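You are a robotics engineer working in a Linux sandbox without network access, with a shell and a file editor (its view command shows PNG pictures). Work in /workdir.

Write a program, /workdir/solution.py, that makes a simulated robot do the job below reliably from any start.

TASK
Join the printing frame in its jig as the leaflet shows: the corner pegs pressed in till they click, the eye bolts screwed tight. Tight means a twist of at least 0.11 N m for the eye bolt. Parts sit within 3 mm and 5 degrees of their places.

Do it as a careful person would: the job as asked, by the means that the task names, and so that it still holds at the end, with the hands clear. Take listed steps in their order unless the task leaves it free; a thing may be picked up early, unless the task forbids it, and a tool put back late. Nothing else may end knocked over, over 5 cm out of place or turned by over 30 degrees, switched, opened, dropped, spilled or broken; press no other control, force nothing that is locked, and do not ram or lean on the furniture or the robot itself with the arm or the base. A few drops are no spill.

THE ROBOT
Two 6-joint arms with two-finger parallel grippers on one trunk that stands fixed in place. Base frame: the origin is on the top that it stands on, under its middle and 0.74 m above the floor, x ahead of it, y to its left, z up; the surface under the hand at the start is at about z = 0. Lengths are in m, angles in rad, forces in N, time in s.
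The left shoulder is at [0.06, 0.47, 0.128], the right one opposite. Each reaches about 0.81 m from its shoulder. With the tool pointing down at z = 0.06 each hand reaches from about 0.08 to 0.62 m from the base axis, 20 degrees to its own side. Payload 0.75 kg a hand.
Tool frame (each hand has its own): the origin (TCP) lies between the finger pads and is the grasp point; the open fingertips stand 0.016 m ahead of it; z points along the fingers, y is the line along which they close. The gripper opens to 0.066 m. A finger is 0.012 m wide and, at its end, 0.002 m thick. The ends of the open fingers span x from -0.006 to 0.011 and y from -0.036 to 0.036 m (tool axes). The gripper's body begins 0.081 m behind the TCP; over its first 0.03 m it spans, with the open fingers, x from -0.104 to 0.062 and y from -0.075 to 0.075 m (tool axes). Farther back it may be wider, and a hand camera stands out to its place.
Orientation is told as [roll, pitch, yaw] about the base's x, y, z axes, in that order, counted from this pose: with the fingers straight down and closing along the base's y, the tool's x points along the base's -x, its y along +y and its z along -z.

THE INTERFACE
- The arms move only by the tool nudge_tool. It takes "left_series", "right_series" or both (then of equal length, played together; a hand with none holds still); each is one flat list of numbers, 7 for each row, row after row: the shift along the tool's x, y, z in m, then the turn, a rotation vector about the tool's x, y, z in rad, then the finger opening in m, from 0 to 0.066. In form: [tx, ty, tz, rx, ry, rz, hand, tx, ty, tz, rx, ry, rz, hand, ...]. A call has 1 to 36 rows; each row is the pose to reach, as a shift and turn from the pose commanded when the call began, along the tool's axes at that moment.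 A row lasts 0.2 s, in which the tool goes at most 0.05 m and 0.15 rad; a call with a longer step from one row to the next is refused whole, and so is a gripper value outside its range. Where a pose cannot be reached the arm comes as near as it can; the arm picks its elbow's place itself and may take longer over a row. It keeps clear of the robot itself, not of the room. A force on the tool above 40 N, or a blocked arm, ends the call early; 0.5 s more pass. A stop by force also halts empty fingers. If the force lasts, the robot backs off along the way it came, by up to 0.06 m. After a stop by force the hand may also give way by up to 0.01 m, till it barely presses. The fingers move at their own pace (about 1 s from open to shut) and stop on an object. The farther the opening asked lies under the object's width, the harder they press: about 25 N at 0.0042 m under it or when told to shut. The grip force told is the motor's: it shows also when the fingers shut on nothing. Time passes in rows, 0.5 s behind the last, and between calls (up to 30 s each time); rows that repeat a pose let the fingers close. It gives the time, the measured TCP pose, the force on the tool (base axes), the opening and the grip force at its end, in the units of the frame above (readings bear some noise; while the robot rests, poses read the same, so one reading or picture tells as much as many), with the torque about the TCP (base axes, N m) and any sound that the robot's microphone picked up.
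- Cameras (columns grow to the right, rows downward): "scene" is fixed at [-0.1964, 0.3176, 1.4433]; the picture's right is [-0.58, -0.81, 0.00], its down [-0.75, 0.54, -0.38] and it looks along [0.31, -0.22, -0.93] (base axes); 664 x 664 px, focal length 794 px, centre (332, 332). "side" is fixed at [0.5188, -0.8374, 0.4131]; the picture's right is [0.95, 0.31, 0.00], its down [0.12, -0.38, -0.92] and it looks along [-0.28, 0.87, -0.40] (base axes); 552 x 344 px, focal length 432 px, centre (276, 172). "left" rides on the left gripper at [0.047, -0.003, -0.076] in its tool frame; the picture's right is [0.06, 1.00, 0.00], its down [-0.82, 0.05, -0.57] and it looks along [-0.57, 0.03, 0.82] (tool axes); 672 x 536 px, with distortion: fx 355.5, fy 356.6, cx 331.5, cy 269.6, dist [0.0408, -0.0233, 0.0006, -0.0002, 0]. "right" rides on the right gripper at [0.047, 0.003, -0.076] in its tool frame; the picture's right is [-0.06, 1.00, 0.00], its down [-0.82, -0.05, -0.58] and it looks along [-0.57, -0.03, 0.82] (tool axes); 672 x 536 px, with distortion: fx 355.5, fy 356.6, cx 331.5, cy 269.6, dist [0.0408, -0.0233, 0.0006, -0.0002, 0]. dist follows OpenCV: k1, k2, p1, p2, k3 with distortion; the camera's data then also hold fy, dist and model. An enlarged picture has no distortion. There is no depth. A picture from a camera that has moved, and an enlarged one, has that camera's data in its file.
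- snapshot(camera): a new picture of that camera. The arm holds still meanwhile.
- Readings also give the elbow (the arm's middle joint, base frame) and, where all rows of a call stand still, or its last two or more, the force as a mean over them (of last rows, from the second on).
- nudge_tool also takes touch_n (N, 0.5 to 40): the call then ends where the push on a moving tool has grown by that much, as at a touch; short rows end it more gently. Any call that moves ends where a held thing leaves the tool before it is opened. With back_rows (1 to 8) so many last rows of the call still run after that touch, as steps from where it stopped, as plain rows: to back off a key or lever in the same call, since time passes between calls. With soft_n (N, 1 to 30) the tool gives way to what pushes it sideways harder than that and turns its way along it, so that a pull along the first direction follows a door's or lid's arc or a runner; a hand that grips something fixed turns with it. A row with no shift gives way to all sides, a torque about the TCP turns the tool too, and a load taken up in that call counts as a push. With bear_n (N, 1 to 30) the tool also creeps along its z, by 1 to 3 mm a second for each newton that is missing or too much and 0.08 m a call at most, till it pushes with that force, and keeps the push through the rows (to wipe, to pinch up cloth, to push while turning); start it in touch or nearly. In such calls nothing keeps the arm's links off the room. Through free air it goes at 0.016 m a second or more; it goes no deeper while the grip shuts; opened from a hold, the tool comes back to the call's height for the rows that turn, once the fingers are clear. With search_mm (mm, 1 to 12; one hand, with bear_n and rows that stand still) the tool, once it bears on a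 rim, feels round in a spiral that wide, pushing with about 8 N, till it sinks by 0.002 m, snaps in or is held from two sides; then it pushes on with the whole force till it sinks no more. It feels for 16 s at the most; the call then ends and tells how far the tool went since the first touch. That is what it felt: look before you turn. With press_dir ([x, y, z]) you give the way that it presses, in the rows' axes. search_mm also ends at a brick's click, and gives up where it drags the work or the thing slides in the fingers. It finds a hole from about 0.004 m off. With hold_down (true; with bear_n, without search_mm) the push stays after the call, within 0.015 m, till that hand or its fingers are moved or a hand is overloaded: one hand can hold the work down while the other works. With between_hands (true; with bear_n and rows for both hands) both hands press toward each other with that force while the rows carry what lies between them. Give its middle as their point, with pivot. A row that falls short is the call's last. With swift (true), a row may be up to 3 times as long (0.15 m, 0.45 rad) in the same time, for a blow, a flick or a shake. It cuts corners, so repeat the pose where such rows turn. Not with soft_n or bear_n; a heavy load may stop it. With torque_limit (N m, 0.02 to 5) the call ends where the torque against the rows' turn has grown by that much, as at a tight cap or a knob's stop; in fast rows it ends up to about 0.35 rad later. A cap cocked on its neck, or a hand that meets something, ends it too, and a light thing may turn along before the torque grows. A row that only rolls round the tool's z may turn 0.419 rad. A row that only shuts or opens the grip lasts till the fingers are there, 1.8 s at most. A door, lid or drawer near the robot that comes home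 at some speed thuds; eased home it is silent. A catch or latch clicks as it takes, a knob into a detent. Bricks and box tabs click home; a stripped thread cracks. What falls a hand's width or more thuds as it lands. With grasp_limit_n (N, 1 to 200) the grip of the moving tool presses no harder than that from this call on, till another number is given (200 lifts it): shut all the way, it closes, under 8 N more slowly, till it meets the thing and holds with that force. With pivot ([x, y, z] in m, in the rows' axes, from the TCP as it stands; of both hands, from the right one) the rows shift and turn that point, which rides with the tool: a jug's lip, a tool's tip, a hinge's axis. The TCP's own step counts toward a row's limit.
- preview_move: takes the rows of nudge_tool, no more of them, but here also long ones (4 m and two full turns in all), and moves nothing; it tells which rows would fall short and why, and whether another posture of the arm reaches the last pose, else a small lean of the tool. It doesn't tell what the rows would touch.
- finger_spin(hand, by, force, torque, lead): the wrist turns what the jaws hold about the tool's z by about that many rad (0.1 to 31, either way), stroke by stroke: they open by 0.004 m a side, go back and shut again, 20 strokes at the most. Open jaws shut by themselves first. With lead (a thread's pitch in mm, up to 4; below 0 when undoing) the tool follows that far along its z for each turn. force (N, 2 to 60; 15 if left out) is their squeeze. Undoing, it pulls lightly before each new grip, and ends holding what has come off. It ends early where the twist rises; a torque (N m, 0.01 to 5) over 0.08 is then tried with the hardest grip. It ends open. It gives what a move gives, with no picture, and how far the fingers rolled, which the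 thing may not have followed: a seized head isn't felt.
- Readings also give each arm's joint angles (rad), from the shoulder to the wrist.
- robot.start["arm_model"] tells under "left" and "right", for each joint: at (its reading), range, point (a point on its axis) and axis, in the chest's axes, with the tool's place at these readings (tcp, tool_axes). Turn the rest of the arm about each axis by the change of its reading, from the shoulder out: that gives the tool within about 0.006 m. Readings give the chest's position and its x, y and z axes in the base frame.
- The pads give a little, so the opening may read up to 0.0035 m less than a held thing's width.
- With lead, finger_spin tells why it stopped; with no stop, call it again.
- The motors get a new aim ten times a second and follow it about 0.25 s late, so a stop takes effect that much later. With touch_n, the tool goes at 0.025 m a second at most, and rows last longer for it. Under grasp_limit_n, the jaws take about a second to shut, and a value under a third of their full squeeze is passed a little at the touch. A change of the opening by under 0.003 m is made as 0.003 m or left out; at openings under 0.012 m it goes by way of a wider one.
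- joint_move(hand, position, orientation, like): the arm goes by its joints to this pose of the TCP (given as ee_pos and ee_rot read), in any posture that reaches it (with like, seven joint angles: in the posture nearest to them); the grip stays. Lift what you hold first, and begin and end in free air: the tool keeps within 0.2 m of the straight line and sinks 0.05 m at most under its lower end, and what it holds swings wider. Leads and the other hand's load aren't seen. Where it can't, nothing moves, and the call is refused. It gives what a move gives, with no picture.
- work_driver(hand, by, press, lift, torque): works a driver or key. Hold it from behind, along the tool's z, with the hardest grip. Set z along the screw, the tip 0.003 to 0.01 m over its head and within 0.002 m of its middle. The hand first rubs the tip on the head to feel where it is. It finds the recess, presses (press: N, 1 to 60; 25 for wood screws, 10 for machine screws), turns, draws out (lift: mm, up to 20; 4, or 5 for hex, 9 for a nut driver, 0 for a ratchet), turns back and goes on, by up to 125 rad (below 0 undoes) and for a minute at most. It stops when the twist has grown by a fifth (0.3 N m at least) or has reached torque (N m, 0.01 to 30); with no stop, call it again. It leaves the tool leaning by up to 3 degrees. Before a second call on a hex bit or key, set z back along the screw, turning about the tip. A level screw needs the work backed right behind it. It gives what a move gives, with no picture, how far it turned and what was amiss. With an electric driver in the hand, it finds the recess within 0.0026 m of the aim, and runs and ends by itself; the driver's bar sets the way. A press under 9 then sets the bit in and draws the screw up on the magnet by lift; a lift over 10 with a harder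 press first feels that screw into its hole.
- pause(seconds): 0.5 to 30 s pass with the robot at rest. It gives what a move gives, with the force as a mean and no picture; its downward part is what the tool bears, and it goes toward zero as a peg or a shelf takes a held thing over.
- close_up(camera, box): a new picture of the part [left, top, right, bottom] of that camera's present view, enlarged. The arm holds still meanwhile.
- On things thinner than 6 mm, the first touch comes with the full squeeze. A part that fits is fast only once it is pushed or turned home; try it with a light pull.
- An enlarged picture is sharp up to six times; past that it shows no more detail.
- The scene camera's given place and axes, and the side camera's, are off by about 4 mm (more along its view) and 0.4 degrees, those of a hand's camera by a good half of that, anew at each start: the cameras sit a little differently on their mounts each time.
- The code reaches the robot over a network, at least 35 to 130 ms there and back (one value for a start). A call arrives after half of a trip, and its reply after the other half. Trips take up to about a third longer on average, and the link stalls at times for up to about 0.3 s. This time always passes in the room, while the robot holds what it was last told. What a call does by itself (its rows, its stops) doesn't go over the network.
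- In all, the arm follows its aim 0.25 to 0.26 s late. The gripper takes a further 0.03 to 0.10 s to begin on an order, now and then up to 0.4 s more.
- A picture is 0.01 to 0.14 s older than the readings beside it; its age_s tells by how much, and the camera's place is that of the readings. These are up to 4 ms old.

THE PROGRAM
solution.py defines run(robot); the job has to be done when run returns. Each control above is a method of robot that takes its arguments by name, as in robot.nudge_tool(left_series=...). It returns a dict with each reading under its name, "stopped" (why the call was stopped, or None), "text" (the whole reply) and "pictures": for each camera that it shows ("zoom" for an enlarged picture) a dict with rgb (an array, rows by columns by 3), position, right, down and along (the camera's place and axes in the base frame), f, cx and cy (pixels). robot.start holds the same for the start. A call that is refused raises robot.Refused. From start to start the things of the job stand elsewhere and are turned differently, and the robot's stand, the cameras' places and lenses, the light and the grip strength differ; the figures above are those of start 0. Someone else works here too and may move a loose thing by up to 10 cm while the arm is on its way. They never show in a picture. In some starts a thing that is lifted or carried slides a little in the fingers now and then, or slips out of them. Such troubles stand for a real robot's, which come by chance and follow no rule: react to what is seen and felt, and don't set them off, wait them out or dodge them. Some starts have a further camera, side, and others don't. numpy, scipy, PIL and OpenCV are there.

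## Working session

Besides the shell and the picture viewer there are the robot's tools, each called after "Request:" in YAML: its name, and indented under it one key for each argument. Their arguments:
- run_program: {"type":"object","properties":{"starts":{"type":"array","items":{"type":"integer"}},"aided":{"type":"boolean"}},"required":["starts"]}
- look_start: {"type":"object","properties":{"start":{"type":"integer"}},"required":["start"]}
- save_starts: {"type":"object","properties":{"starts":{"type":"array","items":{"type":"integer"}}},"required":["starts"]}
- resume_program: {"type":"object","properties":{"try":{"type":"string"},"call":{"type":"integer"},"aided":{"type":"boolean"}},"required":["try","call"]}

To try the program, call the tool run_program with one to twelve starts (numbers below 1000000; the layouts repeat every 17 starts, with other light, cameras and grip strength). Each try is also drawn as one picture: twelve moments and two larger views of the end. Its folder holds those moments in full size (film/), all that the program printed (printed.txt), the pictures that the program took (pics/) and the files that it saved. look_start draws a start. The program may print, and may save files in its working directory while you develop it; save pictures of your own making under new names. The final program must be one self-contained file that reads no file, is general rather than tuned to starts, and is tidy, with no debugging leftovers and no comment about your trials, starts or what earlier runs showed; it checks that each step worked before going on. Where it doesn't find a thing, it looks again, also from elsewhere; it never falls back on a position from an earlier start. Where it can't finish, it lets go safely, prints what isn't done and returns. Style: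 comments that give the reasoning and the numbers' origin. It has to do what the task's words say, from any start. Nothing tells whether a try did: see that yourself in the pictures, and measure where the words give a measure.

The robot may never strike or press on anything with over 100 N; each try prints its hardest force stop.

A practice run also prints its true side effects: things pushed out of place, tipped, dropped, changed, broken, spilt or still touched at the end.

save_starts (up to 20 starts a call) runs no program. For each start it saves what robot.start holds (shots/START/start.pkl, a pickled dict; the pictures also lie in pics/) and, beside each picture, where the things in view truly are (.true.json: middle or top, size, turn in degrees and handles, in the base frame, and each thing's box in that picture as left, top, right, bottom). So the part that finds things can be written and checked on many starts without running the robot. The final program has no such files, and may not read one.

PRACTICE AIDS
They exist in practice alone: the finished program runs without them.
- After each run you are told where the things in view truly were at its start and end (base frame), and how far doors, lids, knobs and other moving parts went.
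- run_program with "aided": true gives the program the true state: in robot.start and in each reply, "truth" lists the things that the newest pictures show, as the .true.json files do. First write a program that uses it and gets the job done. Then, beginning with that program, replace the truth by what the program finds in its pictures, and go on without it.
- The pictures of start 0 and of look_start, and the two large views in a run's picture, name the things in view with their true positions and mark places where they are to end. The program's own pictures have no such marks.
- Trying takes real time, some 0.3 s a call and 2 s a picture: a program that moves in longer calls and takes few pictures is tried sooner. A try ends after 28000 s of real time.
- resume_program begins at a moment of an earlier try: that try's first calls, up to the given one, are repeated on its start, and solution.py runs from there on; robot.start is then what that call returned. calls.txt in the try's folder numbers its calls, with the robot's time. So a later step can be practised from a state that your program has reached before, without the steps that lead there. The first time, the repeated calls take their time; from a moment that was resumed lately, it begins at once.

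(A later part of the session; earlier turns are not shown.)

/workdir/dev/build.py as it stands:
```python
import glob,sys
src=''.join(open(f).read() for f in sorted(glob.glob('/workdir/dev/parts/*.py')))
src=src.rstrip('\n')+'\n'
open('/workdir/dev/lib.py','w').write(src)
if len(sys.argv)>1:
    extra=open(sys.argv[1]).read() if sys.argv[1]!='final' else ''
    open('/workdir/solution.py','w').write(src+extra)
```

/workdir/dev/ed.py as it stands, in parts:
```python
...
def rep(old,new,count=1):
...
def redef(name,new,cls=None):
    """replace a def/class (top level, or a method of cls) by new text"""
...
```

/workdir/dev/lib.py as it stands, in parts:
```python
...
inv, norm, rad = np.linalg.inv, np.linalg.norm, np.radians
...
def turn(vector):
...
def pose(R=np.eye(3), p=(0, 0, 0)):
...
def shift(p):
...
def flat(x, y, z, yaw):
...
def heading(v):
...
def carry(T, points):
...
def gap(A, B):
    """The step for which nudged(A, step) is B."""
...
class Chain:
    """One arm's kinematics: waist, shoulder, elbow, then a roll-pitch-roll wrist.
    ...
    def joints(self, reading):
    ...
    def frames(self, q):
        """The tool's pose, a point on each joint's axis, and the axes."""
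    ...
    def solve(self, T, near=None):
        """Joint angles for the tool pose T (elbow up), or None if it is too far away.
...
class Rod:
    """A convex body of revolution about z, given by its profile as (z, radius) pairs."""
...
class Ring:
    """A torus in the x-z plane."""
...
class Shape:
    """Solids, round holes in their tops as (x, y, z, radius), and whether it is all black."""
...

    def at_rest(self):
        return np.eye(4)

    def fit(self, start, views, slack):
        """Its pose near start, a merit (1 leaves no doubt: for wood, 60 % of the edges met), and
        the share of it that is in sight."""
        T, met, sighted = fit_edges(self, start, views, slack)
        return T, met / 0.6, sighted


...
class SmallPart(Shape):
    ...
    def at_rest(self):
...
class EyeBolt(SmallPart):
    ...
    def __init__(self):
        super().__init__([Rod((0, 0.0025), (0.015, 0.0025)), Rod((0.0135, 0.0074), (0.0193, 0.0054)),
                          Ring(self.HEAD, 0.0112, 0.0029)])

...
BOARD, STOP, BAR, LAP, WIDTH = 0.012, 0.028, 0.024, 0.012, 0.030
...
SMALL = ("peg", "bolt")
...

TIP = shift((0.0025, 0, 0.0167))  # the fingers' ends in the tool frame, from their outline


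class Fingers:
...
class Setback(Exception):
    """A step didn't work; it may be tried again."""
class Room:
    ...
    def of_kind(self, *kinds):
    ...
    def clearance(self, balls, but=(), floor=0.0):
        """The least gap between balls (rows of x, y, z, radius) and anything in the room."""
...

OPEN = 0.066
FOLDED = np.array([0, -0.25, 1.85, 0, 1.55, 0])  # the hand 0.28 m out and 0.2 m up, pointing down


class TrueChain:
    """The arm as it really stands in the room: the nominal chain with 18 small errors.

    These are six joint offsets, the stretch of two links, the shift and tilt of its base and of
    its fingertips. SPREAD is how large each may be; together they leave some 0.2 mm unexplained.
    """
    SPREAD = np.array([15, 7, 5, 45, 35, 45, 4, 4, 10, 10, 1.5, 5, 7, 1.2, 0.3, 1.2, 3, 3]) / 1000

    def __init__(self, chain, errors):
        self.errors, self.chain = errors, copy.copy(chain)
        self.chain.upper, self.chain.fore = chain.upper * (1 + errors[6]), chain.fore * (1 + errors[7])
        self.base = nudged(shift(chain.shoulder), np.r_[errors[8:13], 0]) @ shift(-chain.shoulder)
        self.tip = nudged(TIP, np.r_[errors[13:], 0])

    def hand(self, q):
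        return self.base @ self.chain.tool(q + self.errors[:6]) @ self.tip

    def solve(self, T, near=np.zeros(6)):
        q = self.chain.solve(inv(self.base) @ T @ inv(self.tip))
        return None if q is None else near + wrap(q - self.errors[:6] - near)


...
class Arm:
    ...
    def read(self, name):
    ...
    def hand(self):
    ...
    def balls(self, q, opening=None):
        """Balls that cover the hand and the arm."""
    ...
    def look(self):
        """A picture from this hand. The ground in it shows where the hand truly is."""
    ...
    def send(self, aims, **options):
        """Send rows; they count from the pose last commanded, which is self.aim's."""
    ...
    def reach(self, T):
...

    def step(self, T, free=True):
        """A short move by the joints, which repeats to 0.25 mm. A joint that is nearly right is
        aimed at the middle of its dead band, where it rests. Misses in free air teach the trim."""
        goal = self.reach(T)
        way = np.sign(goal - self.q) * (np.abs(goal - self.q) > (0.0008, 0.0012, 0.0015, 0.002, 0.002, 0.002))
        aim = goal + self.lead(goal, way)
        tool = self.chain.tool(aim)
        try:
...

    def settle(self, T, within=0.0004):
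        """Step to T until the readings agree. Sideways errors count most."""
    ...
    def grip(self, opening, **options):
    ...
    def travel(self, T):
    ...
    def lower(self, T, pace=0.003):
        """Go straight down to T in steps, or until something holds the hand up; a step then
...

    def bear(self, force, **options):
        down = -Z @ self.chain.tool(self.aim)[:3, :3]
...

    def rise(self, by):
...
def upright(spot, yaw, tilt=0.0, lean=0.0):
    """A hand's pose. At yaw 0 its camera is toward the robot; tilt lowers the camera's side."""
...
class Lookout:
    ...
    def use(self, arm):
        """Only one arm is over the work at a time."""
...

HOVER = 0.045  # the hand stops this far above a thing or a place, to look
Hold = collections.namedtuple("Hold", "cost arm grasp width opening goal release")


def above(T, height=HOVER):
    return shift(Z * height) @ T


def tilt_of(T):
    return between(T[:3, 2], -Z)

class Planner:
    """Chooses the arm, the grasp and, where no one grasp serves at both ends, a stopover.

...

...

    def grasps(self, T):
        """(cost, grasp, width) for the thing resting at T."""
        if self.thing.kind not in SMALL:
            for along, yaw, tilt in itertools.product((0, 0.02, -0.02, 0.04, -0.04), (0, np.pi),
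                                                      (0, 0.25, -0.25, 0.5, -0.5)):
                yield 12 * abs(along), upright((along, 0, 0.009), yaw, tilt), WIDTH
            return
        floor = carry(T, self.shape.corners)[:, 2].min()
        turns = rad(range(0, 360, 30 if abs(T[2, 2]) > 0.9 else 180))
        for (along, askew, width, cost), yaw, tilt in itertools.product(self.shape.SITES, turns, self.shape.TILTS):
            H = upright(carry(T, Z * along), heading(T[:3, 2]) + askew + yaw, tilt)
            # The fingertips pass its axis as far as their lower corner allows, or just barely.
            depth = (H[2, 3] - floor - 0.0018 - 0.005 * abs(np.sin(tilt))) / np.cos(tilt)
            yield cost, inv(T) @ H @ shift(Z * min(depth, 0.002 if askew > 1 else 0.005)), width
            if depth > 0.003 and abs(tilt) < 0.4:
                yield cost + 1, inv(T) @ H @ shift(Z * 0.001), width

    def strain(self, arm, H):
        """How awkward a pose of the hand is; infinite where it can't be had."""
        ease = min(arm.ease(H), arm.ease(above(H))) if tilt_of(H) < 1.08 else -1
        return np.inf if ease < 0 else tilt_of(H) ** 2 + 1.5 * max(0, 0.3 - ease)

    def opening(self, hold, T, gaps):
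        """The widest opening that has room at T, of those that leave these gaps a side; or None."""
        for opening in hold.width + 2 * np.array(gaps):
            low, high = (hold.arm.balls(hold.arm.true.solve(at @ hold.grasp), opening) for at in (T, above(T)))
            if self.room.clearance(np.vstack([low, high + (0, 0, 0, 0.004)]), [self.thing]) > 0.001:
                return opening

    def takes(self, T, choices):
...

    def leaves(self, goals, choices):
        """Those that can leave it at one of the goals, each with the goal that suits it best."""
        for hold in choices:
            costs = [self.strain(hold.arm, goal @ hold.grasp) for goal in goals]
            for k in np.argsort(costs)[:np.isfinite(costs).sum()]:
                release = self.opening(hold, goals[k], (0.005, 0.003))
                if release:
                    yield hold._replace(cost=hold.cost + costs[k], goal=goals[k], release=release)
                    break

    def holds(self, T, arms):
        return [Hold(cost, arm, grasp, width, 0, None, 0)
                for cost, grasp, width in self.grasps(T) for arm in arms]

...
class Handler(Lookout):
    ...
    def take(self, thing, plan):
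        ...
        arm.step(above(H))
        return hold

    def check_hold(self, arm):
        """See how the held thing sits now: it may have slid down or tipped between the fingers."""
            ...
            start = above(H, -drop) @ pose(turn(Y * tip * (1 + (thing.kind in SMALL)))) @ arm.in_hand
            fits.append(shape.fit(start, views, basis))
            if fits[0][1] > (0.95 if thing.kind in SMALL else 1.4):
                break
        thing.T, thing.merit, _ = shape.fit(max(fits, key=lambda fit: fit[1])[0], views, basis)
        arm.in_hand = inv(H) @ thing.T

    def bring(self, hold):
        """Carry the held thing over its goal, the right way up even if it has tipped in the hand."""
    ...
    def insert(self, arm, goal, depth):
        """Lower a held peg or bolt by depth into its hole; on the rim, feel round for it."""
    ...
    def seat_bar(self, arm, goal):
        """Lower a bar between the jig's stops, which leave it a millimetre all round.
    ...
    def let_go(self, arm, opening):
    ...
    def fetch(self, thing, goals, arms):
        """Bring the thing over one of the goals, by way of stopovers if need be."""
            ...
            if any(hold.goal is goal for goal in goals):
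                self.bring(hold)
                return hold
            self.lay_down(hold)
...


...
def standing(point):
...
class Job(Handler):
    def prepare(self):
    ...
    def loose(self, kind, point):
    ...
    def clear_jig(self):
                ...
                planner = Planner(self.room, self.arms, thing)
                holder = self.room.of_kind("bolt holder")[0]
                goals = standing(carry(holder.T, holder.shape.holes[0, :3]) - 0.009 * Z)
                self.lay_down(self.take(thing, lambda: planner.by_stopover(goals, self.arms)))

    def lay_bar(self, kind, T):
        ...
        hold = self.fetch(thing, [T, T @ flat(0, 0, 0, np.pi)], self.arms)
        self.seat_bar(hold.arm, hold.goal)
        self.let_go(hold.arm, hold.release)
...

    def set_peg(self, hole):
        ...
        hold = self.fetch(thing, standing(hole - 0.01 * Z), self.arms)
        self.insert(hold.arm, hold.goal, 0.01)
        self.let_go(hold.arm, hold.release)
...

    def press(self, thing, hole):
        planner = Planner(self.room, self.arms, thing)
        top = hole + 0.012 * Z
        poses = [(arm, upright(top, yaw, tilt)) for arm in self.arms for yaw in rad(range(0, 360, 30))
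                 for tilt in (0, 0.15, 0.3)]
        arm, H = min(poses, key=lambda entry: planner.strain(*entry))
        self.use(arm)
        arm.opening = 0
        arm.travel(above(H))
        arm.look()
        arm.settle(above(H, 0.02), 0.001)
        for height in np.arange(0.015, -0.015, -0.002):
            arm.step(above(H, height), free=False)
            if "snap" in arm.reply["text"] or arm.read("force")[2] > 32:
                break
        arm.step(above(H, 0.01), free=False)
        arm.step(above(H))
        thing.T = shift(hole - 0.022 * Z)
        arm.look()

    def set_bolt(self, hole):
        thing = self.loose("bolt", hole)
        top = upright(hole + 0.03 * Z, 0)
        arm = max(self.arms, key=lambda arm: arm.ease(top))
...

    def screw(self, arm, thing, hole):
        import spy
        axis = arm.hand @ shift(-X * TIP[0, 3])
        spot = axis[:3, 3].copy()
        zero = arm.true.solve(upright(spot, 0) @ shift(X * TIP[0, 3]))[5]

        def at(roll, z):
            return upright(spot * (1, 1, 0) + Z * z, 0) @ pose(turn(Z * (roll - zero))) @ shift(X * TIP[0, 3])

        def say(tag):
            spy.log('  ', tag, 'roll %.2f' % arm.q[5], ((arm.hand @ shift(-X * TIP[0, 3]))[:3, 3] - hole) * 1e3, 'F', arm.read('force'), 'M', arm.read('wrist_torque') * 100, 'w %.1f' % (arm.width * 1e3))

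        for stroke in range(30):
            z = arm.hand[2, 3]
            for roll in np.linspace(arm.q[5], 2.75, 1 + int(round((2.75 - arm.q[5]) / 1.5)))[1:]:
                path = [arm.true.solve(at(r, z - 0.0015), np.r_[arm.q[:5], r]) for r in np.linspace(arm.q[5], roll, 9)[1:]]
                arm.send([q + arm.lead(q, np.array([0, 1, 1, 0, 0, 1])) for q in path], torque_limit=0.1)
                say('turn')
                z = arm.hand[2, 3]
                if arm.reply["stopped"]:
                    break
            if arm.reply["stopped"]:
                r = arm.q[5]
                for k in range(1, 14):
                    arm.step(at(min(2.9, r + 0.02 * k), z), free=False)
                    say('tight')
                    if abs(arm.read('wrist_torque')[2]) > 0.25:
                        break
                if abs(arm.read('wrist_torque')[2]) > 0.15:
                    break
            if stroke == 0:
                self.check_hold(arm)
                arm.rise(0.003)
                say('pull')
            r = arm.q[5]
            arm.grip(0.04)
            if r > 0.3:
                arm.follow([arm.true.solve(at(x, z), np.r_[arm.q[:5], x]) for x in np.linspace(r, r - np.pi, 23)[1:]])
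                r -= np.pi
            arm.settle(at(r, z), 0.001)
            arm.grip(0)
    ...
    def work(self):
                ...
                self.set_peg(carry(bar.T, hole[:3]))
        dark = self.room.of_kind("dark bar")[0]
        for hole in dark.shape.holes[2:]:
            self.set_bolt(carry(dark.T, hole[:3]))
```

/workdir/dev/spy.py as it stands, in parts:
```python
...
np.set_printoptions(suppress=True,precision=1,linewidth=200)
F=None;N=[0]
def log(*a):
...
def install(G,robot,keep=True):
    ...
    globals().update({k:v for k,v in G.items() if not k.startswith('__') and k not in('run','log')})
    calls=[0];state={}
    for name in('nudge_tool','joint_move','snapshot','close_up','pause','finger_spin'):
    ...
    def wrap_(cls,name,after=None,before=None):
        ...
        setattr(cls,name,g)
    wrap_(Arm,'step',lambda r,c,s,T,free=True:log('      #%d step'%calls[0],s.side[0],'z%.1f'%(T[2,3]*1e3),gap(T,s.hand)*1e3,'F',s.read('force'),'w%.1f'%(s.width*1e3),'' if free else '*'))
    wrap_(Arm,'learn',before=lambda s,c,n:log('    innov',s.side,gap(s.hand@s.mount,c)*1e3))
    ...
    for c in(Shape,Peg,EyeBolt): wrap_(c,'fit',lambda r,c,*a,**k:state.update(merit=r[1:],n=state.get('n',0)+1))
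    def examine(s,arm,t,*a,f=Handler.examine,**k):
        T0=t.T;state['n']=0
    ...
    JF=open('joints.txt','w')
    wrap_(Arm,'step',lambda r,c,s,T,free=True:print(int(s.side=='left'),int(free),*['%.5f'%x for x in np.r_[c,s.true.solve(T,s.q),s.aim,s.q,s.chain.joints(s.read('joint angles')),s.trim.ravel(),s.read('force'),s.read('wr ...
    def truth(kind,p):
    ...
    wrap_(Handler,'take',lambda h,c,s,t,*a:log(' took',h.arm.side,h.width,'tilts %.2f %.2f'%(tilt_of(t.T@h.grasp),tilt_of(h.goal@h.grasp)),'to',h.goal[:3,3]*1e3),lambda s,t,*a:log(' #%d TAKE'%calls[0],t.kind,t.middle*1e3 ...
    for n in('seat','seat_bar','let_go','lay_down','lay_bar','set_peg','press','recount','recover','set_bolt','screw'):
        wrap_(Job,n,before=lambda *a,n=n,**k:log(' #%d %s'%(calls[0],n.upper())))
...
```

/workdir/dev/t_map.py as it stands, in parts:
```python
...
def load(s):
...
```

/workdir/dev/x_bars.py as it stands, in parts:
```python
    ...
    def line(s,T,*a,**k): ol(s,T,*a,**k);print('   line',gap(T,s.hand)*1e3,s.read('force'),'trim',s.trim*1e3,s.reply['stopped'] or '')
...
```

```bash
cd /workdir/dev && cat > t_stiff.py <<'E'
from lib import *
import pickle,glob
np.set_printoptions(suppress=True,precision=3,linewidth=190)
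for run in sorted(glob.glob('/workdir/runs/022_*')):
    k=run.split('start')[1]
    s=pickle.load(open('/workdir/shots/%s/start.pkl'%k,'rb'))
    D=np.loadtxt(run+'/joints.txt')
    for side in (0,1):
        ch=Chain(s['arm_model'][['right','left'][side]],np.array(s['chest position']))
        d=D[D[:,0]==side]
        aim,q,F,M=d[:,20:26],d[:,26:32],d[:,50:53],d[:,53:56]
        tau=[];sag=[]
        for qq,f,m in zip(q,F,M):
            T,p,a=ch.frames(qq)
            tau.append((a*(np.cross(T[:3,3]-p,f)+m)).sum(1))
            sag.append([0,norm((p[3]-p[1])[:2]),norm((p[3]-p[2])[:2]),0,0,0])
        tau=np.array(tau);sag=np.array(sag)
        out=[]
        for j in range(6):
            A=np.c_[-tau[:,j],np.ones(len(d)),sag[:,j]]
            x=np.linalg.lstsq(A,(aim-q)[:,j],rcond=None)[0]
            out.append('k%.0f sag%.3f r%.1f (t%.2f)'%(1/x[0],x[2],1e3*np.std(A@x-(aim-q)[:,j]),np.abs(tau[:,j]).max()))
        print(k,side,len(d),' | '.join(out))
E
./py t_stiff.py; grep -n -A26 'PRESS' /workdir/runs/022_start8/log.txt | sed 's/  */ /g' | sed -n 28,84p | cut -c1-150
```

```text
11 0 5 k-43 sag0.000 r1.6 (t0.27) | k88 sag-0.049 r3.0 (t0.40) | k114 sag-0.090 r2.1 (t1.08) | k-145 sag0.000 r2.7 (t0.16) | k-622 sag0.000 r2.8 (t0.63) | k3 sag0.000 r1.8 (t0.03)
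11 1 102 k1529 sag0.000 r1.9 (t0.66) | k120 sag-0.015 r9.6 (t4.24) | k120 sag-0.066 r5.0 (t2.42) | k-488 sag0.000 r2.5 (t0.24) | k1046 sag0.000 r3.9 (t0.71) | k1840 sag0.000 r3.2 (t0.06)
7 0 191 k793 sag0.000 r2.2 (t0.89) | k241 sag-0.052 r10.2 (t12.32) | k216 sag-0.082 r5.1 (t4.76) | k253 sag0.000 r4.3 (t0.89) | k161 sag0.000 r4.5 (t2.11) | k44 sag0.000 r3.4 (t0.09)
7 1 237 k255 sag0.000 r2.1 (t1.05) | k198 sag-0.039 r9.7 (t7.50) | k137 sag-0.053 r5.5 (t3.96) | k167 sag0.000 r2.5 (t0.52) | k267 sag0.000 r4.9 (t1.42) | k25 sag0.000 r3.7 (t0.10)
8 0 207 k489 sag0.000 r2.3 (t0.84) | k259 sag-0.050 r9.4 (t12.85) | k193 sag-0.055 r5.4 (t5.74) | k1384 sag0.000 r4.9 (t0.73) | k144 sag0.000 r5.2 (t2.17) | k-446 sag0.000 r4.7 (t0.06)
8 1 150 k1280 sag0.000 r2.4 (t0.69) | k256 sag-0.040 r10.1 (t12.28) | k233 sag-0.025 r5.2 (t5.29) | k142 sag0.000 r3.2 (t0.31) | k190 sag0.000 r5.0 (t1.89) | k158 sag0.000 r3.6 (t0.07)
9 0 206 k357 sag0.000 r2.2 (t0.96) | k251 sag-0.039 r9.5 (t13.09) | k190 sag-0.054 r5.1 (t5.45) | k254 sag0.000 r6.1 (t1.26) | k132 sag0.000 r4.3 (t2.92) | k-47 sag0.000 r5.9 (t0.08)
9 1 120 k530 sag0.000 r2.4 (t0.69) | k287 sag-0.035 r9.8 (t12.64) | k197 sag-0.044 r5.7 (t5.08) | k213 sag0.000 r2.6 (t0.32) | k119 sag0.000 r5.5 (t1.83) | k48 sag0.000 r3.3 (t0.08)
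--
415: #390 PRESS
416- #392 travel left [259.2 99.5 93. ] tilt 0.00
417- #394 step l z93.0 [ 0.4 1.2 -0.7 -2.1 3.7 -0.3] F [-1.4 2.3 -0.5] w0.0 
418- innov left [-0.2 0.1 0.3 -0.6 0. -0.5]
419- #396 step l z68.0 [ 0.4 -0.1 0.7 1.6 1.5 2. ] F [ 0. -0.3 0.2] w0.0 
420- #397 step l z63.0 [-0.3 -0.2 -0.2 1.6 1.4 2.1] F [ 0.2 -1.4 1.1] w0.0 *
421- #398 step l z61.0 [-0.4 -0.4 1.2 -1.4 -0.5 2.2] F [ 0.5 -0.7 -0.3] w0.0 *
422- #399 step l z59.0 [-0.1 0.2 -0.3 1.6 -1.6 0.2] F [-0.2 0.2 0.8] w0.0 *
423- #400 step l z57.0 [ 0.7 -0.2 0. -2.3 -1.7 -1.7] F [ 0.3 -0.8 3.7] w0.0 *
424- #401 step l z55.0 [ 0.8 -1.1 1.7 -5.4 -3.6 -0.7] F [0.1 0.4 6.1] w0.0 *
425- #402 step l z53.0 [ 1. -1.7 3.4 -8.4 -5.6 -0.6] F [-0.5 0.6 9.1] w0.0 *
426- #403 step l z51.0 [ 1.1 -1.8 4.7 -10.4 -7.5 -0.6] F [ 0.1 0.5 13.2] w0.0 *
427- #404 step l z49.0 [ 1.1 -1.8 6.2 -12.4 -7.6 -1.6] F [-0.9 1.2 14.8] w0.0 *
428- #405 step l z47.0 [ 1. -2. 8. -14.4 -8.5 -1.6] F [-0.7 3.6 18.9] w0.0 *
429- #406 step l z45.0 [ 1. -2. 9.7 -15.4 -8.5 -1.6] F [-1.6 4.1 19.6] w0.0 *
430- #407 step l z43.0 [ 1.2 -1.7 8.4 -15.4 -8.6 0.5] F [-2.3 3. 15.1] w0.0 *
431- TEXT#408 heard: snap
432- #408 step l z41.0 [ 1. -1.6 8.5 -15.4 -8.6 0.6] F [-2.5 4.7 18. ] w0.0 *
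433- #409 step l z58.0 [ 0.8 -0.5 0.8 -5.4 -2.6 0.3] F [-0.4 0.2 -1.6] w0.0 *
434- #410 step l z93.0 [ 0.4 -0.3 1.2 -5.5 -3.3 -0.6] F [ 1. 0. -1.3] w0.0 
435- innov left [ 0.2 -0.1 0.1 -0.2 -0.7 -0.7]
436- #411 SET_PEG
437- #411 TAKE peg [ 405.1 -387.5 7.7] cpu 41
438- #413 travel right [ 399.2 -392.5 50.8] tilt 0.65
439- #415 step r z50.8 [ 0.1 0.5 0.3 2.6 1.9 -0.4] F [0.8 0.3 0.8] w25.4 
440- innov right [ 0.3 -0.4 0.3 3.3 -0. 2.8]
441- examine peg [-0. -0.1 -0.1 4. -4.1 7. ] merit 1.15 1.00 n 2 v 27
--
472: #443 PRESS
473- #443 travel right [ 408.4 -111.4 93. ] tilt 0.00
474- #445 step r z93.0 [-0.5 1.1 -0.4 0. 1.2 3.6] F [-3.2 -2.6 -0.2] w0.0 
475- innov right [ 0.2 -0.2 -0. 0.7 2.1 1.7]
476- #447 step r z68.0 [ 0.6 0.5 0.8 -3.7 2.9 -1.8] F [0.3 0. 1.1] w0.0 
477- #448 step r z63.0 [ 1. -1. 0.7 -4.1 -2.2 2.4] F [4.9 3.3 0.4] w0.0 *
478- #449 step r z61.0 [-0.1 -0.2 0.3 0.1 1.6 2.4] F [1.5 2.3 0.8] w0.0 *
479- #450 step r z59.0 [ 0.3 -0.6 0.3 -2.1 -2.2 1.5] F [0.2 0.8 1.3] w0.0 *
480- #451 step r z57.0 [ 0.2 1. 0.5 6.9 -2.7 1.4] F [1. 1.6 5.3] w0.0 *
481- #452 step r z55.0 [ 0.3 1. 2.5 4.8 -4.6 2.5] F [-0.2 0.4 6. ] w0.0 *
482- #453 step r z53.0 [ 0.8 1.9 3.3 7.6 -7.8 3.5] F [-0.8 0.5 6.9] w0.0 *
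483- #454 step r z51.0 [ 0.7 2. 5.3 9.6 -7.9 3.5] F [-0.5 0. 8.5] w0.0 *
484- #455 step r z49.0 [ 0.8 2.6 6.8 11.5 -10. 2.5] F [-0.4 0.1 11.5] w0.0 *
485- #456 step r z47.0 [ 0.9 2.9 8.4 12.5 -10. 2.5] F [ 0.3 0.2 13.6] w0.0 *
486- #457 step r z45.0 [ 1.3 3.3 10.3 14.4 -12.1 2.5] F [-1.1 0.4 15.1] w0.0 *
487- #458 step r z43.0 [ 1.4 3.3 12.2 14.3 -12.2 5.5] F [-1.4 -0.9 15.5] w0.0 *
488- #459 step r z41.0 [ 1.5 3.6 14.1 20.1 -15.5 5.5] F [-2.3 -1.6 18.4] w0.0 *
489- #460 step r z39.0 [ 1.7 3.8 16. 22.1 -17.6 3.5] F [-1.6 -2.2 20.7] w0.0 *
490- #461 step r z37.0 [ 1.9 3.7 17.8 23. -19.6 3.6] F [-3.1 -2.8 23.4] w0.0 *
491- #462 step r z35.0 [ 2.3 3.8 19.7 23. -19.6 3.6] F [-3.6 -4.8 24.8] w0.0 *
492- #463 step r z58.0 [ 0.6 -1.1 -1.7 -4.2 -4.1 2.7] F [-2.5 -2.5 -1. ] w0.0 *
493- #464 step r z93.0 [ 0.3 -0.5 -1.2 -3. 1.7 0.4] F [ 0. -0.7 -1.6] w0.0 
494- innov right [ 0.3 -0.4 0.3 0.6 1.7 0.8]
495- #465 SET_PEG
496- #465 TAKE peg [ 420.8 -473. 7.8] cpu 44
497- #465 travel right [ 422. -465. 51.] tilt 0.55
498- #467 step r z51.0 [ 0. -0.3 1. 0.7 -0.4 3.1] F [ 2.6 0.9 -0.2] w32.0 
--
```

```bash
cd /workdir/dev && cat > /tmp/e.py <<'E'
from ed import *
rep('''Rod((0, 0.0025), (0.015, 0.0025)), Rod((0.0135, 0.0074), (0.0193, 0.0054)),
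                          Ring(self.HEAD, 0.0112, 0.0029)])''','''Rod((0, 0.0027), (0.015, 0.0027)), Rod((0.0135, 0.0077), (0.0193, 0.0057)),
                          Ring(self.HEAD, 0.0112, 0.003)])''')
rep('''    def at_rest(self):
        return np.eye(4)
''','''    def at_rest(self):
        return np.eye(4)

    def fit_held(self, start, views, slack):
        return self.fit(start, views, slack)
''')
rep('''    def fit(self, start, views, slack):
        """Polished steel''','''    fit_held = Shape.fit  # between the black fingers it mirrors them, and has an outline

    def fit(self, start, views, slack):
        """Polished steel''')
rep('fits.append(shape.fit(start, views, basis))','fits.append(shape.fit_held(start, views, basis))')
rep('thing.merit, _ = shape.fit(max(','thing.merit, _ = shape.fit_held(max(')
rep('''OPEN = 0.066
''','''OPEN = 0.066
STIFFNESS = np.array([300, 260, 200, 150, 130, 40])  # N m/rad, from the joints' give under a push
''')
rep('''    def step(self, T, free=True):
        """A short move by the joints, which repeats to 0.25 mm. A joint that is nearly right is
        aimed at the middle of its dead band, where it rests. Misses in free air teach the trim."""
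        goal = self.reach(T)
''','''    def step(self, T, free=True, push=0.0):
        """A short move by the joints, which repeats to 0.5 mm. A joint that is nearly right is
        aimed at the middle of its dead band, where it rests. Misses in free air teach the trim.

        To push down at T (N), each joint is aimed on by as much as it will give under that load.
        """
        goal = self.reach(T)
        tool, joints, axes = self.chain.frames(goal)
        goal -= push * np.cross(axes, tool[:3, 3] - joints)[:, 2] / STIFFNESS
''')
rep('''    def bear(self, force, **options):''','''    def push(self, T, force):
        """Push down from where the hand has got to, over or under T."""
        self.step(above(T, self.hand[2, 3] - T[2, 3]), False, force)

    def bear(self, force, **options):''')
rep('''def above(T, height=HOVER):
    return shift(Z * height) @ T


''','')
rep('''HOVER = 0.045  # the hand stops this far above a thing or a place, to look
''','')
rep('''OPEN = 0.066
''','''OPEN = 0.066
HOVER = 0.045  # the hand stops this far above a thing or a place, to look
''')
rep('''class TrueChain:''','''def above(T, height=HOVER):
    return shift(Z * height) @ T


class TrueChain:''')
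# bolt grasps
redef('grasps','''
    def grasps(self, T):
        """(cost, grasp, width) for the thing resting at T."""
        if self.thing.kind not in SMALL:
            for along, yaw, tilt in itertools.product((0, 0.02, -0.02, 0.04, -0.04), (0, np.pi),
                                                      (0, 0.25, -0.25, 0.5, -0.5)):
                yield 12 * abs(along), upright((along, 0, 0.009), yaw, tilt), WIDTH
            return
        floor = carry(T, self.shape.corners)[:, 2].min()
        turns = rad(range(0, 360, 30 if abs(T[2, 2]) > 0.9 else 180))
        for (along, askew, width, cost), yaw, tilt in itertools.product(self.shape.SITES, turns, self.shape.TILTS):
            H = upright(carry(T, Z * along), heading(T[:3, 2]) + askew + yaw, tilt)
            if self.thing.kind == "bolt" and not cost:
                H = H @ OFF_AXIS
            # The fingertips pass its axis as far as their lower corner allows, or just barely.
            depth = (H[2, 3] - floor - 0.0018 - 0.005 * abs(np.sin(tilt))) / np.cos(tilt)
            yield cost, inv(T) @ H @ shift(Z * min(depth, 0.002 if askew > 1 else 0.005)), width
            if depth > 0.003 and abs(tilt) < 0.4:
                yield cost + 1, inv(T) @ H @ shift(Z * 0.001), width

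    def final_grasp(self, hold, goal):
        """A bolt that is to stand will be swung in line with the fingers. For that they must hold
        the rim of its eye squarely, 3 mm from their ends or more; else None."""
        if self.thing.kind != "bolt" or goal[2, 2] < 0.9:
            return hold.grasp
        eye = carry(inv(hold.grasp), Z * self.shape.HEAD)
        if abs(hold.grasp[2, 1]) < 0.05 and norm(eye - (-TIP[0, 3], 0, -0.005)) < 0.002:
            return inv(swung(inv(hold.grasp)))
''','Planner')
redef('leaves','''
    def leaves(self, goals, choices):
        """Those that can leave it at one of the goals, each with the goal that suits it best."""
        for hold in choices:
            grasp = self.final_grasp(hold, goals[0])
            costs = [] if grasp is None else [self.strain(hold.arm, goal @ grasp) for goal in goals]
            for k in np.argsort(costs)[:np.isfinite(costs).sum()]:
                release = self.opening(hold._replace(grasp=grasp), goals[k], (0.005, 0.003))
                if release:
                    yield hold._replace(cost=hold.cost + costs[k] + 0.5 * norm(gap(hold.grasp, grasp)[3:]),
                                        goal=goals[k], release=release)
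                    break
''','Planner')
rep('''class Planner:''','''def swing_angle(in_hand):
    """How far a held bolt points away from the fingers' line, about their closing line."""
    return np.arctan2(-in_hand[0, 2], -in_hand[2, 2])


def swung(in_hand):
    eye = carry(in_hand, Z * EyeBolt.HEAD)
    return pose(turn(-Y * swing_angle(in_hand)), eye) @ shift(-eye) @ in_hand


class Planner:''')
rep('''# the fingers' ends in the tool frame, from their outline
''','''# the fingers' ends in the tool frame, from their outline
OFF_AXIS = shift(X * TIP[0, 3])  # from the wrist's roll axis to the middle of the fingers' ends
''')
redef('press','''
    def press(self, thing, hole):
        planner = Planner(self.room, self.arms, thing)
        top = hole + 0.012 * Z
        poses = [(arm, upright(top, yaw, tilt)) for arm in self.arms for yaw in rad(range(0, 360, 30))
                 for tilt in (0, 0.15, 0.3)]
        arm, H = min(poses, key=lambda entry: planner.strain(*entry))
        self.use(arm)
        arm.opening = 0
        arm.travel(above(H))
        arm.look()
        arm.settle(above(H, 0.018), 0.001)
        arm.lower(H)
        for force in (12, 18, 23, 27, 30, 33, 36, 38, 40, 42):
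            arm.push(H, force)
            if "snap" in arm.reply["text"] or arm.read("force")[2] > 37:
                break
        arm.push(H, force)
        arm.step(above(H, 0.012), free=False)
        arm.step(above(H))
        thing.T = shift(hole - 0.022 * Z)
        arm.look()
''','Job')
redef('set_bolt','''
    def swing_path(self, arm, tip, outward, share):
        """Poses of the hand that keep the held bolt's tip at a wall while both come upright."""
        angle, eye = swing_angle(arm.in_hand), carry(arm.in_hand, Z * EyeBolt.HEAD)
        end = upright(tip, heading(outward * angle))
        return [shift(outward * 0.004 * left) @ end @ pose(turn(Y * angle * left * (1 - share)))
                @ pose(turn(-Y * angle * left), -Z * EyeBolt.HEAD) @ shift(-eye)
                for left in np.linspace(1, 0, 3 + int(abs(angle) / 0.25))]

    def stand_up(self, arm):
        ways = []
        bars = [thing for thing in self.room.things if thing.mounted and thing.kind not in SMALL]
        for bar, side, along, share in itertools.product(bars, (1, -1), (0, 0.025, -0.025), (0.5, 0.35)):
            tip = carry(bar.T, (along, side * (WIDTH / 2 + 0.0027), BAR - 0.008))
            path = self.swing_path(arm, tip, side * bar.T[:3, 1], share)
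            poses = [above(path[0]), *path, above(path[-1])]
            ease = min(map(arm.ease, poses))
            if ease > 0:
                joints = np.array([arm.true.solve(H) for H in poses])
                room = self.room.clearance(np.vstack([arm.balls(q) for q in joints]))
                if room > 0.005 and np.abs(np.diff(joints, axis=0)).max() < 0.5:
                    ways.append((min(ease, 0.4) + 0.3 * share - norm(tip - arm.hand[:3, 3]) / 2, path, side * bar.T[:3, 1]))
        if not ways:
            raise Setback("there is no room to stand a bolt up")
        _, path, outward = max(ways, key=lambda way: way[0])
        arm.travel(above(path[0]))
        arm.look()
        for H in [above(path[0], 0.015), *path]:
            arm.step(H, free=False)
        arm.settle(path[-1], 0.0006)
        arm.in_hand = swung(arm.in_hand)
        arm.step(shift(outward * 0.004) @ path[-1], free=False)
        arm.rise(0.03)

    def set_bolt(self, hole):
        import spy
        thing = self.loose("bolt", hole)
        hold = self.fetch(thing, standing(hole), self.arms)
        arm = hold.arm
        self.check_hold(arm)
        self.stand_up(arm)
        H = upright(hole + 0.0277 * Z, 0)
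        H = H @ pose(turn(Z * (-2.75 - arm.true.solve(H)[5]))) @ OFF_AXIS
        arm.travel(above(H, 0.02))
        for attempt in range(4):
            self.check_hold(arm)
            spy.log('   bolt in hand', arm.in_hand[:3, 3] * 1e3, 'axis', arm.in_hand[:3, 2] * 1e3, 'eye', carry(arm.in_hand, Z * .0317) * 1e3)
            H = shift(hole - (H @ arm.in_hand)[:3, 3]) @ H
            arm.step(above(H, 0.007))
            arm.settle(above(H, 0.003))
            left = arm.lower(above(H, -0.012), 0.0015)
            spy.log('   depth %.1f' % (12 - left * 1e3))
            if left < 0.011:
                break
            arm.step(above(H, 0.004), free=False)
        self.check_hold(arm)
        self.screw(arm, thing, hole)
''','Job')
rep('''                self.bring(hold)
                return hold''','''                return hold''')
rep('''        self.seat_bar(hold.arm, hold.goal)''','''        self.bring(hold)
        self.seat_bar(hold.arm, hold.goal)''')
rep('''        self.insert(hold.arm, hold.goal, 0.01)''','''        self.bring(hold)
        self.insert(hold.arm, hold.goal, 0.01)''')
redef('screw','''
    def screw(self, arm, thing, hole):
        import spy

        def at(roll, z):
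            H = upright(hole * (1, 1, 0) + Z * z, 0)
            return H @ pose(turn(Z * (roll - arm.true.solve(H @ OFF_AXIS)[5]))) @ OFF_AXIS

        def say(tag):
            spy.log('  ', tag, 'roll %.3f aim %.3f' % (arm.q[5], arm.aim[5]), ((arm.hand @ inv(OFF_AXIS))[:3, 3] - hole) * 1e3, 'F', arm.read('force'), 'M', arm.read('wrist_torque') * 100, 'w %.1f' % (arm.width * 1e3))

        def roll(to, **options):
            n = 2 + int(abs(to - arm.aim[5]) / 0.25)
            arm.send(np.linspace(arm.aim, np.r_[arm.aim[:5], to], n)[1:], **options)

        for stroke in range(30):
            arm.push(at(arm.q[5], 0), 3 if stroke == 0 else 1)
            say('push')
            for to in ([-1.4, 0, 1.4, 2.75] if stroke == 0 else [2.75]):
                roll(to, torque_limit=0.1)
                say('turn')
                if arm.reply["stopped"]:
                    break
                if stroke == 0:
                    arm.push(at(arm.q[5], 0), 4)
                    say('push')
            if arm.reply["stopped"]:
                r, z = arm.q[5], arm.hand[2, 3]
                for k in range(1, 14):
                    arm.step(at(min(2.9, r + 0.02 * k), z), free=False)
                    say('tight')
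                    if abs(arm.read('wrist_torque')[2]) > 0.25:
                        break
                if abs(arm.read('wrist_torque')[2]) > 0.15:
                    break
            r, z = arm.q[5], arm.hand[2, 3]
            if stroke == 0:
                self.check_hold(arm)
                arm.push(at(r, 0), -5)
                say('pull')
                arm.step(at(r, z), free=False)
            arm.grip(0.04)
            if stroke % 3 == 0:
                self.robot.snapshot(camera=arm.side)
                spy.log('   truth', spy.STATE['truthof']('bolt', hole))
            if r > 0.3:
                r -= np.pi
                roll(r)
            arm.settle(at(r, z - 0.0005), 0.001)
            arm.grip(0)
            say('grip')
        self.let_go(arm, 0.04)
        thing.T, thing.mounted = flat(*hole - 0.0135 * Z, heading(arm.hand[:3, 1])), True
        try:
            self.examine(arm, thing)
        except Setback:
            pass
''','Job')
E
./py /tmp/e.py 2>&1 || (cp /tmp/e.py e_tmp.py && ./py e_tmp.py)
python3 - <<'E'
s=open('/workdir/dev/spy.py').read()
s=s.replace("lambda r,c,s,T,free=True:log('      #%d step'%calls[0]","lambda r,c,s,T,free=True,push=0:log('      #%d %s'%(calls[0],'push%.0f'%push if push else 'step')")
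s=s.replace("lambda r,c,s,T,free=True:print","lambda r,c,s,T,free=True,push=0:print")
s=s.replace("calls=[0];state={}","calls=[0];state=STATE").replace("F=None;N=[0]","F=None;N=[0];STATE={}")
s=s.replace("    def examine(s,arm","    wrap_(EyeBolt,'fit_held',lambda r,c,*a,**k:state.update(merit=r[1:],n=state.get('n',0)+1))\n    def examine(s,arm")
s=s.replace("'set_bolt','screw'","'set_bolt','screw','stand_up'")
s+='''
def save(G,job,robot,name):
    class P(pickle.Pickler):
        def persistent_id(s,o):
            if o is robot: return ('robot',0)
            if isinstance(o,type) and G.get(o.__name__) is o and o.__module__==G['Job'].__module__: return ('cls',o.__name__)
            if isinstance(o,G['Shape']): return ('shape',[k for k,v in G['SHAPES'].items() if v is o][0])
    P(open(name,'wb')).dump(job);log('CHECKPOINT',name,STATE['calls'])
def load(G,robot,name):
    class U(pickle.Unpickler):
        def persistent_load(s,p): return robot if p[0]=='robot' else G[p[1]] if p[0]=='cls' else G['SHAPES'][p[1]]
    return U(open(name,'rb')).load()
'''
open('/workdir/dev/spy.py','w').write(s)
E
cat > x_job.py <<'E'


def run(robot):
    import sys,traceback,glob;sys.path.insert(0,'/workdir/dev');import spy
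    st=spy.install(globals(),robot)
    try:
        if robot.start['clock']>1:
            f=sorted(glob.glob('/workdir/runs/*/ck_%.4f.pkl'%(robot.start['left_ee_pos'][1]+robot.start['right_ee_pos'][1])))[-1]
            job=spy.load(globals(),robot,f)
        else:
            job=Job(robot);job.prepare();job.work()
            r=robot.pause(seconds=.5);spy.save(globals(),job,robot,'ck_%.4f.pkl'%(r['left_ee_pos'][1]+r['right_ee_pos'][1]));print('ck',st['calls'])
        job.bolts()
    except Exception as e:
        spy.log(traceback.format_exc());print('END',repr(e),st['calls'])
E
cat > e_tmp.py <<'E'
from ed import *
rep('''        dark = self.room.of_kind("dark bar")[0]
        for hole''','''
    def bolts(self):
        dark = self.room.of_kind("dark bar")[0]
        for hole''')
rep('''                holder = self.room.of_kind("bolt holder")[0]
                goals = standing(carry(holder.T, holder.shape.holes[0, :3]) - 0.009 * Z)
''','''                goals = standing(carry(self.room.jig.T, (0, 0.075, BOARD + BAR)))
''')
E
./py e_tmp.py; ./py build.py x_job.py; cat py; cat t_plan.py
```

```text
#!/bin/bash
cd /workdir/dev; PYTHONPATH=$PYTHONPATH:/workdir/dev OMP_NUM_THREADS=1 OPENBLAS_NUM_THREADS=1 exec python3 "$@"
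from tools import *
import os
np.set_printoptions(suppress=True,precision=2,linewidth=170)
class R: pass
def setup(s):
    r=R();r.start=pickle.load(open(f'/workdir/shots/{s}/start.pkl','rb'))
    arms=[Arm(r,x) for x in('left','right')]
    plan,tr=plan_of(s);room=room0();room.chart(plan)
    f=f'/workdir/data/things{s}.pkl'
    if not os.path.exists(f):
        d=room.spot(plan);pickle.dump([(t.kind,t.T,t.merit) for t in room.things+d],open(f,'wb'))
    room.things=[];found=[Thing(*x) for x in pickle.load(open(f,'rb'))]
    for u in tr:
        c=[t for t in found if t.kind==u.kind and norm(t.middle-u.middle)<.025 and t not in room.things]
        if not c: print(s,'missing',u.kind,u.middle)
        room.things.append(min(c,key=lambda t:norm(t.middle-u.middle)) if c else u)
    for t in found:
        if t not in room.things or t.merit<1: print(s,'false' if t not in room.things else 'weak',t.kind,t.middle,'%.2f'%t.merit)
    room.finish_chart([])
    for a in arms:a.room=room
    return room,arms
def uprights(T,hole,depth): return [T@flat(*hole[:2],hole[2]-depth,y) for y in rad(range(0,360,15))]
for s in map(int,sys.argv[1:]):
    room,arms=setup(s);J=room.jig.T;o=[];t00=time.time()
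    def mv(t,goals,A=arms,only=False):
        w=t.kind[:2]+':'
        for i in range(3):
            P=Planner(room,arms,t);h=None if only else P.direct(goals,A);fin=h is not None
            h=h or P.by_stopover(goals,A)
            if h is None: w+='FAIL(%s|%s)'%tuple(''.join(x.arm.side[0] for x in l) for l in(P.takes(t.T,P.holds(t.T,arms)),P.leaves(goals,P.holds(t.shape.at_rest(),A))));t.T=goals[0];break
            a=h.arm
            try:
                for T,held in((t.T,None),(h.goal,t)):
                    a.held=held;a.in_hand=inv(h.grasp);a.opening=h.opening
                    if held: room.things.remove(t)
                    a.follow=lambda p:None;a.step=lambda T:None;a.travel(above(T@h.grasp));a.q=a.true.solve(above(T@h.grasp))
            except Setback:
                w+='NOWAY%d'%bool(a.held);g=a.true.solve(above(T@h.grasp));print(a.q,g)
                for l,p in((.06,0),(.2,.15)):
                    path=a.sweep(g,l,p);print('  ',round(a.chain.margin(path),2),np.array([room.clearance(a.sweep_balls([q])[0])*1e3 for q in path[::2]]).astype(int))
            if t not in room.things: room.things.append(t)
            a.held=None
            w+='%s%d %.1f/%.1f'%(h.arm.side[0],h.width*1000,tilt_of(t.T@h.grasp),tilt_of(h.goal@h.grasp));t.T=h.goal
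            if not fin: w+='@%.2f,%.2f>'%tuple(t.middle[:2])
            if fin or only: break
        o.append(w)
    bh,ph=room.of_kind('bolt holder')[0],room.of_kind('peg holder')[0]
    stands=[[g for k in h.shape.holes for g in uprights(h.T,k,.009)] for h in(bh,ph)]
    for t in room.of_kind('bolt'):
        if room.ground.board_distance(t.middle)<.02: mv(t,stands[0],arms[:1],True)
    sh=room.of_kind('short bar')
    for t,g in((room.of_kind('dark bar')[0],flat(0,.075,BOARD,0)),(room.of_kind('pale bar')[0],flat(0,-.075,BOARD,0)),(sh[0],flat(-.105,0,BOARD,np.pi/2)),(sh[1],flat(.105,0,BOARD,np.pi/2))): mv(t,[J@g,J@g@flat(0,0,0,np.pi)])
    for t,(b,k) in zip(room.of_kind('peg'),itertools.product(sh,(0,1))): mv(t,uprights(b.T,b.shape.holes[k],.016))
    for t,x in zip(room.of_kind('bolt'),(-.05,.05)):
        H=upright(carry(J,(x,.075,.06)),0);k=int(arms[0].ease(H)<.1);mv(t,stands[k],arms[k:k+1]);t.T=J@shift((x,.075,.025));o.append('%.2f'%arms[k].ease(above(H)))
    print(s,J[:2,3],*o,'%.0fs'%(time.time()-t00),flush=True)
```

```bash
cd /workdir/dev && grep -c "stand_up\|def push\|def bolts" ../solution.py && ./py -c "import lib"
```

```text
4
```

Request:
run_program:
  starts: [8,9,16]
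  aided: true

```text
start 8: the program ran to its end; ended at 88 s after 41 calls; force stops 0; side effects: none; picture: runs/023_start8/film.png
truly, at the start (base frame, m): pale long bar middle [0.319, 0.221, 0.012], turned 4.0 degrees; dark long bar middle [0.364, 0.291, 0.012], turned -1.0 degrees; short bar middle [0.127, -0.168, 0.012], turned -127.0 degrees; short bar middle [0.439, -0.258, 0.012], turned -110.0 degrees; corner peg middle [0.496, -0.138, 0.008], turned 36.0 degrees; corner peg middle [0.203, -0.346, 0.008], turned 95.0 degrees; corner peg middle [0.406, -0.381, 0.008], turned 40.0 degrees; corner peg middle [0.422, -0.466, 0.008], turned -100.0 degrees; eye bolt middle [0.334, 0.1, 0.019], turned 86.0 degrees; eye bolt middle [0.4, 0.444, 0.007], turned 32.0 degrees; frame leaflet middle [0.634, 0.058, 0.133], turned -93.0 degrees; peg holder middle [0.39, -0.346, 0.015], turned -89.0 degrees; eye bolt holder middle [0.335, 0.37, 0.012], turned -90.0 degrees
truly, at the end (base frame, m): pale long bar middle [0.319, 0.221, 0.012], turned 4.0 degrees; dark long bar middle [0.364, 0.291, 0.012], turned -1.0 degrees; short bar middle [0.127, -0.168, 0.012], turned -127.0 degrees; short bar middle [0.439, -0.258, 0.012], turned -110.0 degrees; corner peg middle [0.496, -0.138, 0.008], turned 36.0 degrees; corner peg middle [0.203, -0.346, 0.008], turned 95.0 degrees; corner peg middle [0.406, -0.381, 0.008], turned 40.0 degrees; corner peg middle [0.422, -0.466, 0.008], turned -100.0 degrees; eye bolt middle [0.334, 0.1, 0.019], turned 86.0 degrees; eye bolt middle [0.4, 0.444, 0.007], turned 32.0 degrees; eye bolt holder middle [0.335, 0.37, 0.012], turned -90.0 degrees; peg holder middle [0.39, -0.346, 0.015], turned -89.0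 degrees; frame leaflet middle [0.634, 0.058, 0.133], turned -93.0 degrees
END Setback('there is no way to move a bolt') [41]

start 9: the program ran to its end; ended at 1255 s after 1019 calls; force stops 18, the hardest at 58 N; side effects: none; picture: runs/023_start9/film.png
truly, at the start (base frame, m): pale long bar middle [0.118, 0.153, 0.012], turned -6.0 degrees; dark long bar middle [0.307, 0.26, 0.012], turned 0.0 degrees; short bar middle [0.508, -0.348, 0.012], turned 36.0 degrees; short bar middle [0.221, -0.297, 0.012], turned 169.0 degrees; corner peg middle [0.118, -0.206, 0.008], turned -72.0 degrees; corner peg middle [0.159, -0.35, 0.008], turned -136.0 degrees; corner peg middle [0.359, -0.28, 0.008], turned 0.0 degrees; corner peg middle [0.392, -0.504, 0.008], turned -31.0 degrees; eye bolt middle [0.173, 0.364, 0.007], turned -78.0 degrees; eye bolt middle [0.423, 0.048, 0.007], turned -52.0 degrees; frame leaflet middle [0.576, 0.049, 0.133], turned -94.0 degrees; peg holder middle [0.285, -0.42, 0.015], turned -90.0 degrees; eye bolt holder middle [0.285, 0.32, 0.012], turned -90.0 degrees
truly, at the end (base frame, m): pale long bar middle [0.209, -0.049, 0.024], turned -90.0 degrees; dark long bar middle [0.359, -0.05, 0.024], turned 90.0 degrees; short bar middle [0.284, -0.155, 0.024], turned -90.0 degrees; short bar middle [0.284, 0.055, 0.024], turned 90.0 degrees; corner peg middle [0.209, 0.056, 0.031], turned -52.0 degrees; corner peg middle [0.359, -0.155, 0.031], turned 143.0 degrees; corner peg middle [0.359, 0.055, 0.031], turned 172.0 degrees; corner peg middle [0.209, -0.154, 0.031], turned 130.0 degrees; eye bolt middle [0.422, -0.014, 0.007], turned 132.0 degrees; eye bolt middle [0.309, -0.102, 0.019], turned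 -167.0 degrees; frame leaflet middle [0.576, 0.049, 0.133], turned -94.0 degrees; peg holder middle [0.285, -0.42, 0.015], turned -90.0 degrees; eye bolt holder middle [0.285, 0.32, 0.012], turned -90.0 degrees; lid middle [0.62, -0.66, 0.081], turned -80.0 degrees; empty brown ink tub middle [0.62, -0.66, 0.041], turned -80.0 degrees
ck [426]

start 16: the program ran to its end; ended at 195 s after 147 calls; force stops 0; side effects: none; picture: runs/023_start16/film.png
truly, at the start (base frame, m): pale long bar middle [0.309, 0.363, 0.012], turned 0.0 degrees; dark long bar middle [0.465, 0.434, 0.012], turned 175.0 degrees; short bar middle [0.262, -0.097, 0.012], turned -90.0 degrees; short bar middle [0.123, -0.297, 0.012], turned 95.0 degrees; corner peg middle [0.421, -0.204, 0.008], turned 85.0 degrees; corner peg middle [0.241, -0.275, 0.008], turned -114.0 degrees; corner peg middle [0.435, 0.032, 0.008], turned 153.0 degrees; corner peg middle [0.362, -0.303, 0.008], turned 88.0 degrees; eye bolt middle [0.387, 0.566, 0.007], turned 39.0 degrees; eye bolt middle [0.348, 0.195, 0.019], turned 149.0 degrees; frame leaflet middle [0.601, 0.168, 0.133], turned -90.0 degrees; peg holder middle [0.285, -0.22, 0.015], turned -90.0 degrees; eye bolt holder middle [0.285, 0.52, 0.012], turned -90.0 degrees
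truly, at the end (base frame, m): pale long bar middle [0.21, 0.151, 0.024], turned 90.0 degrees; dark long bar middle [0.36, 0.15, 0.024], turned -90.0 degrees; short bar middle [0.262, -0.097, 0.012], turned -90.0 degrees; short bar middle [0.123, -0.297, 0.012], turned 95.0 degrees; corner peg middle [0.421, -0.204, 0.008], turned 85.0 degrees; corner peg middle [0.241, -0.275, 0.008], turned -114.0 degrees; corner peg middle [0.435, 0.032, 0.008], turned 153.0 degrees; corner peg middle [0.362, -0.303, 0.008], turned 88.0 degrees; eye bolt middle [0.387, 0.566, 0.007], turned 39.0 degrees; eye bolt middle [0.439, 0.185, 0.007], turned 121.0 degrees; lid middle [0.62, -0.46, 0.081], turned -80.0 degrees; peg holder middle [0.285, -0.22, 0.015], turned -90.0 degrees; empty brown ink tub middle [0.62, -0.46, 0.041], turned -80.0 degrees; eye bolt holder middle [0.285, 0.52, 0.012], turned -90.0 degrees; frame leaflet middle [0.601, 0.168, 0.133], turned -90.0 degrees
END Setback('the left arm finds no clear way') [147]
```

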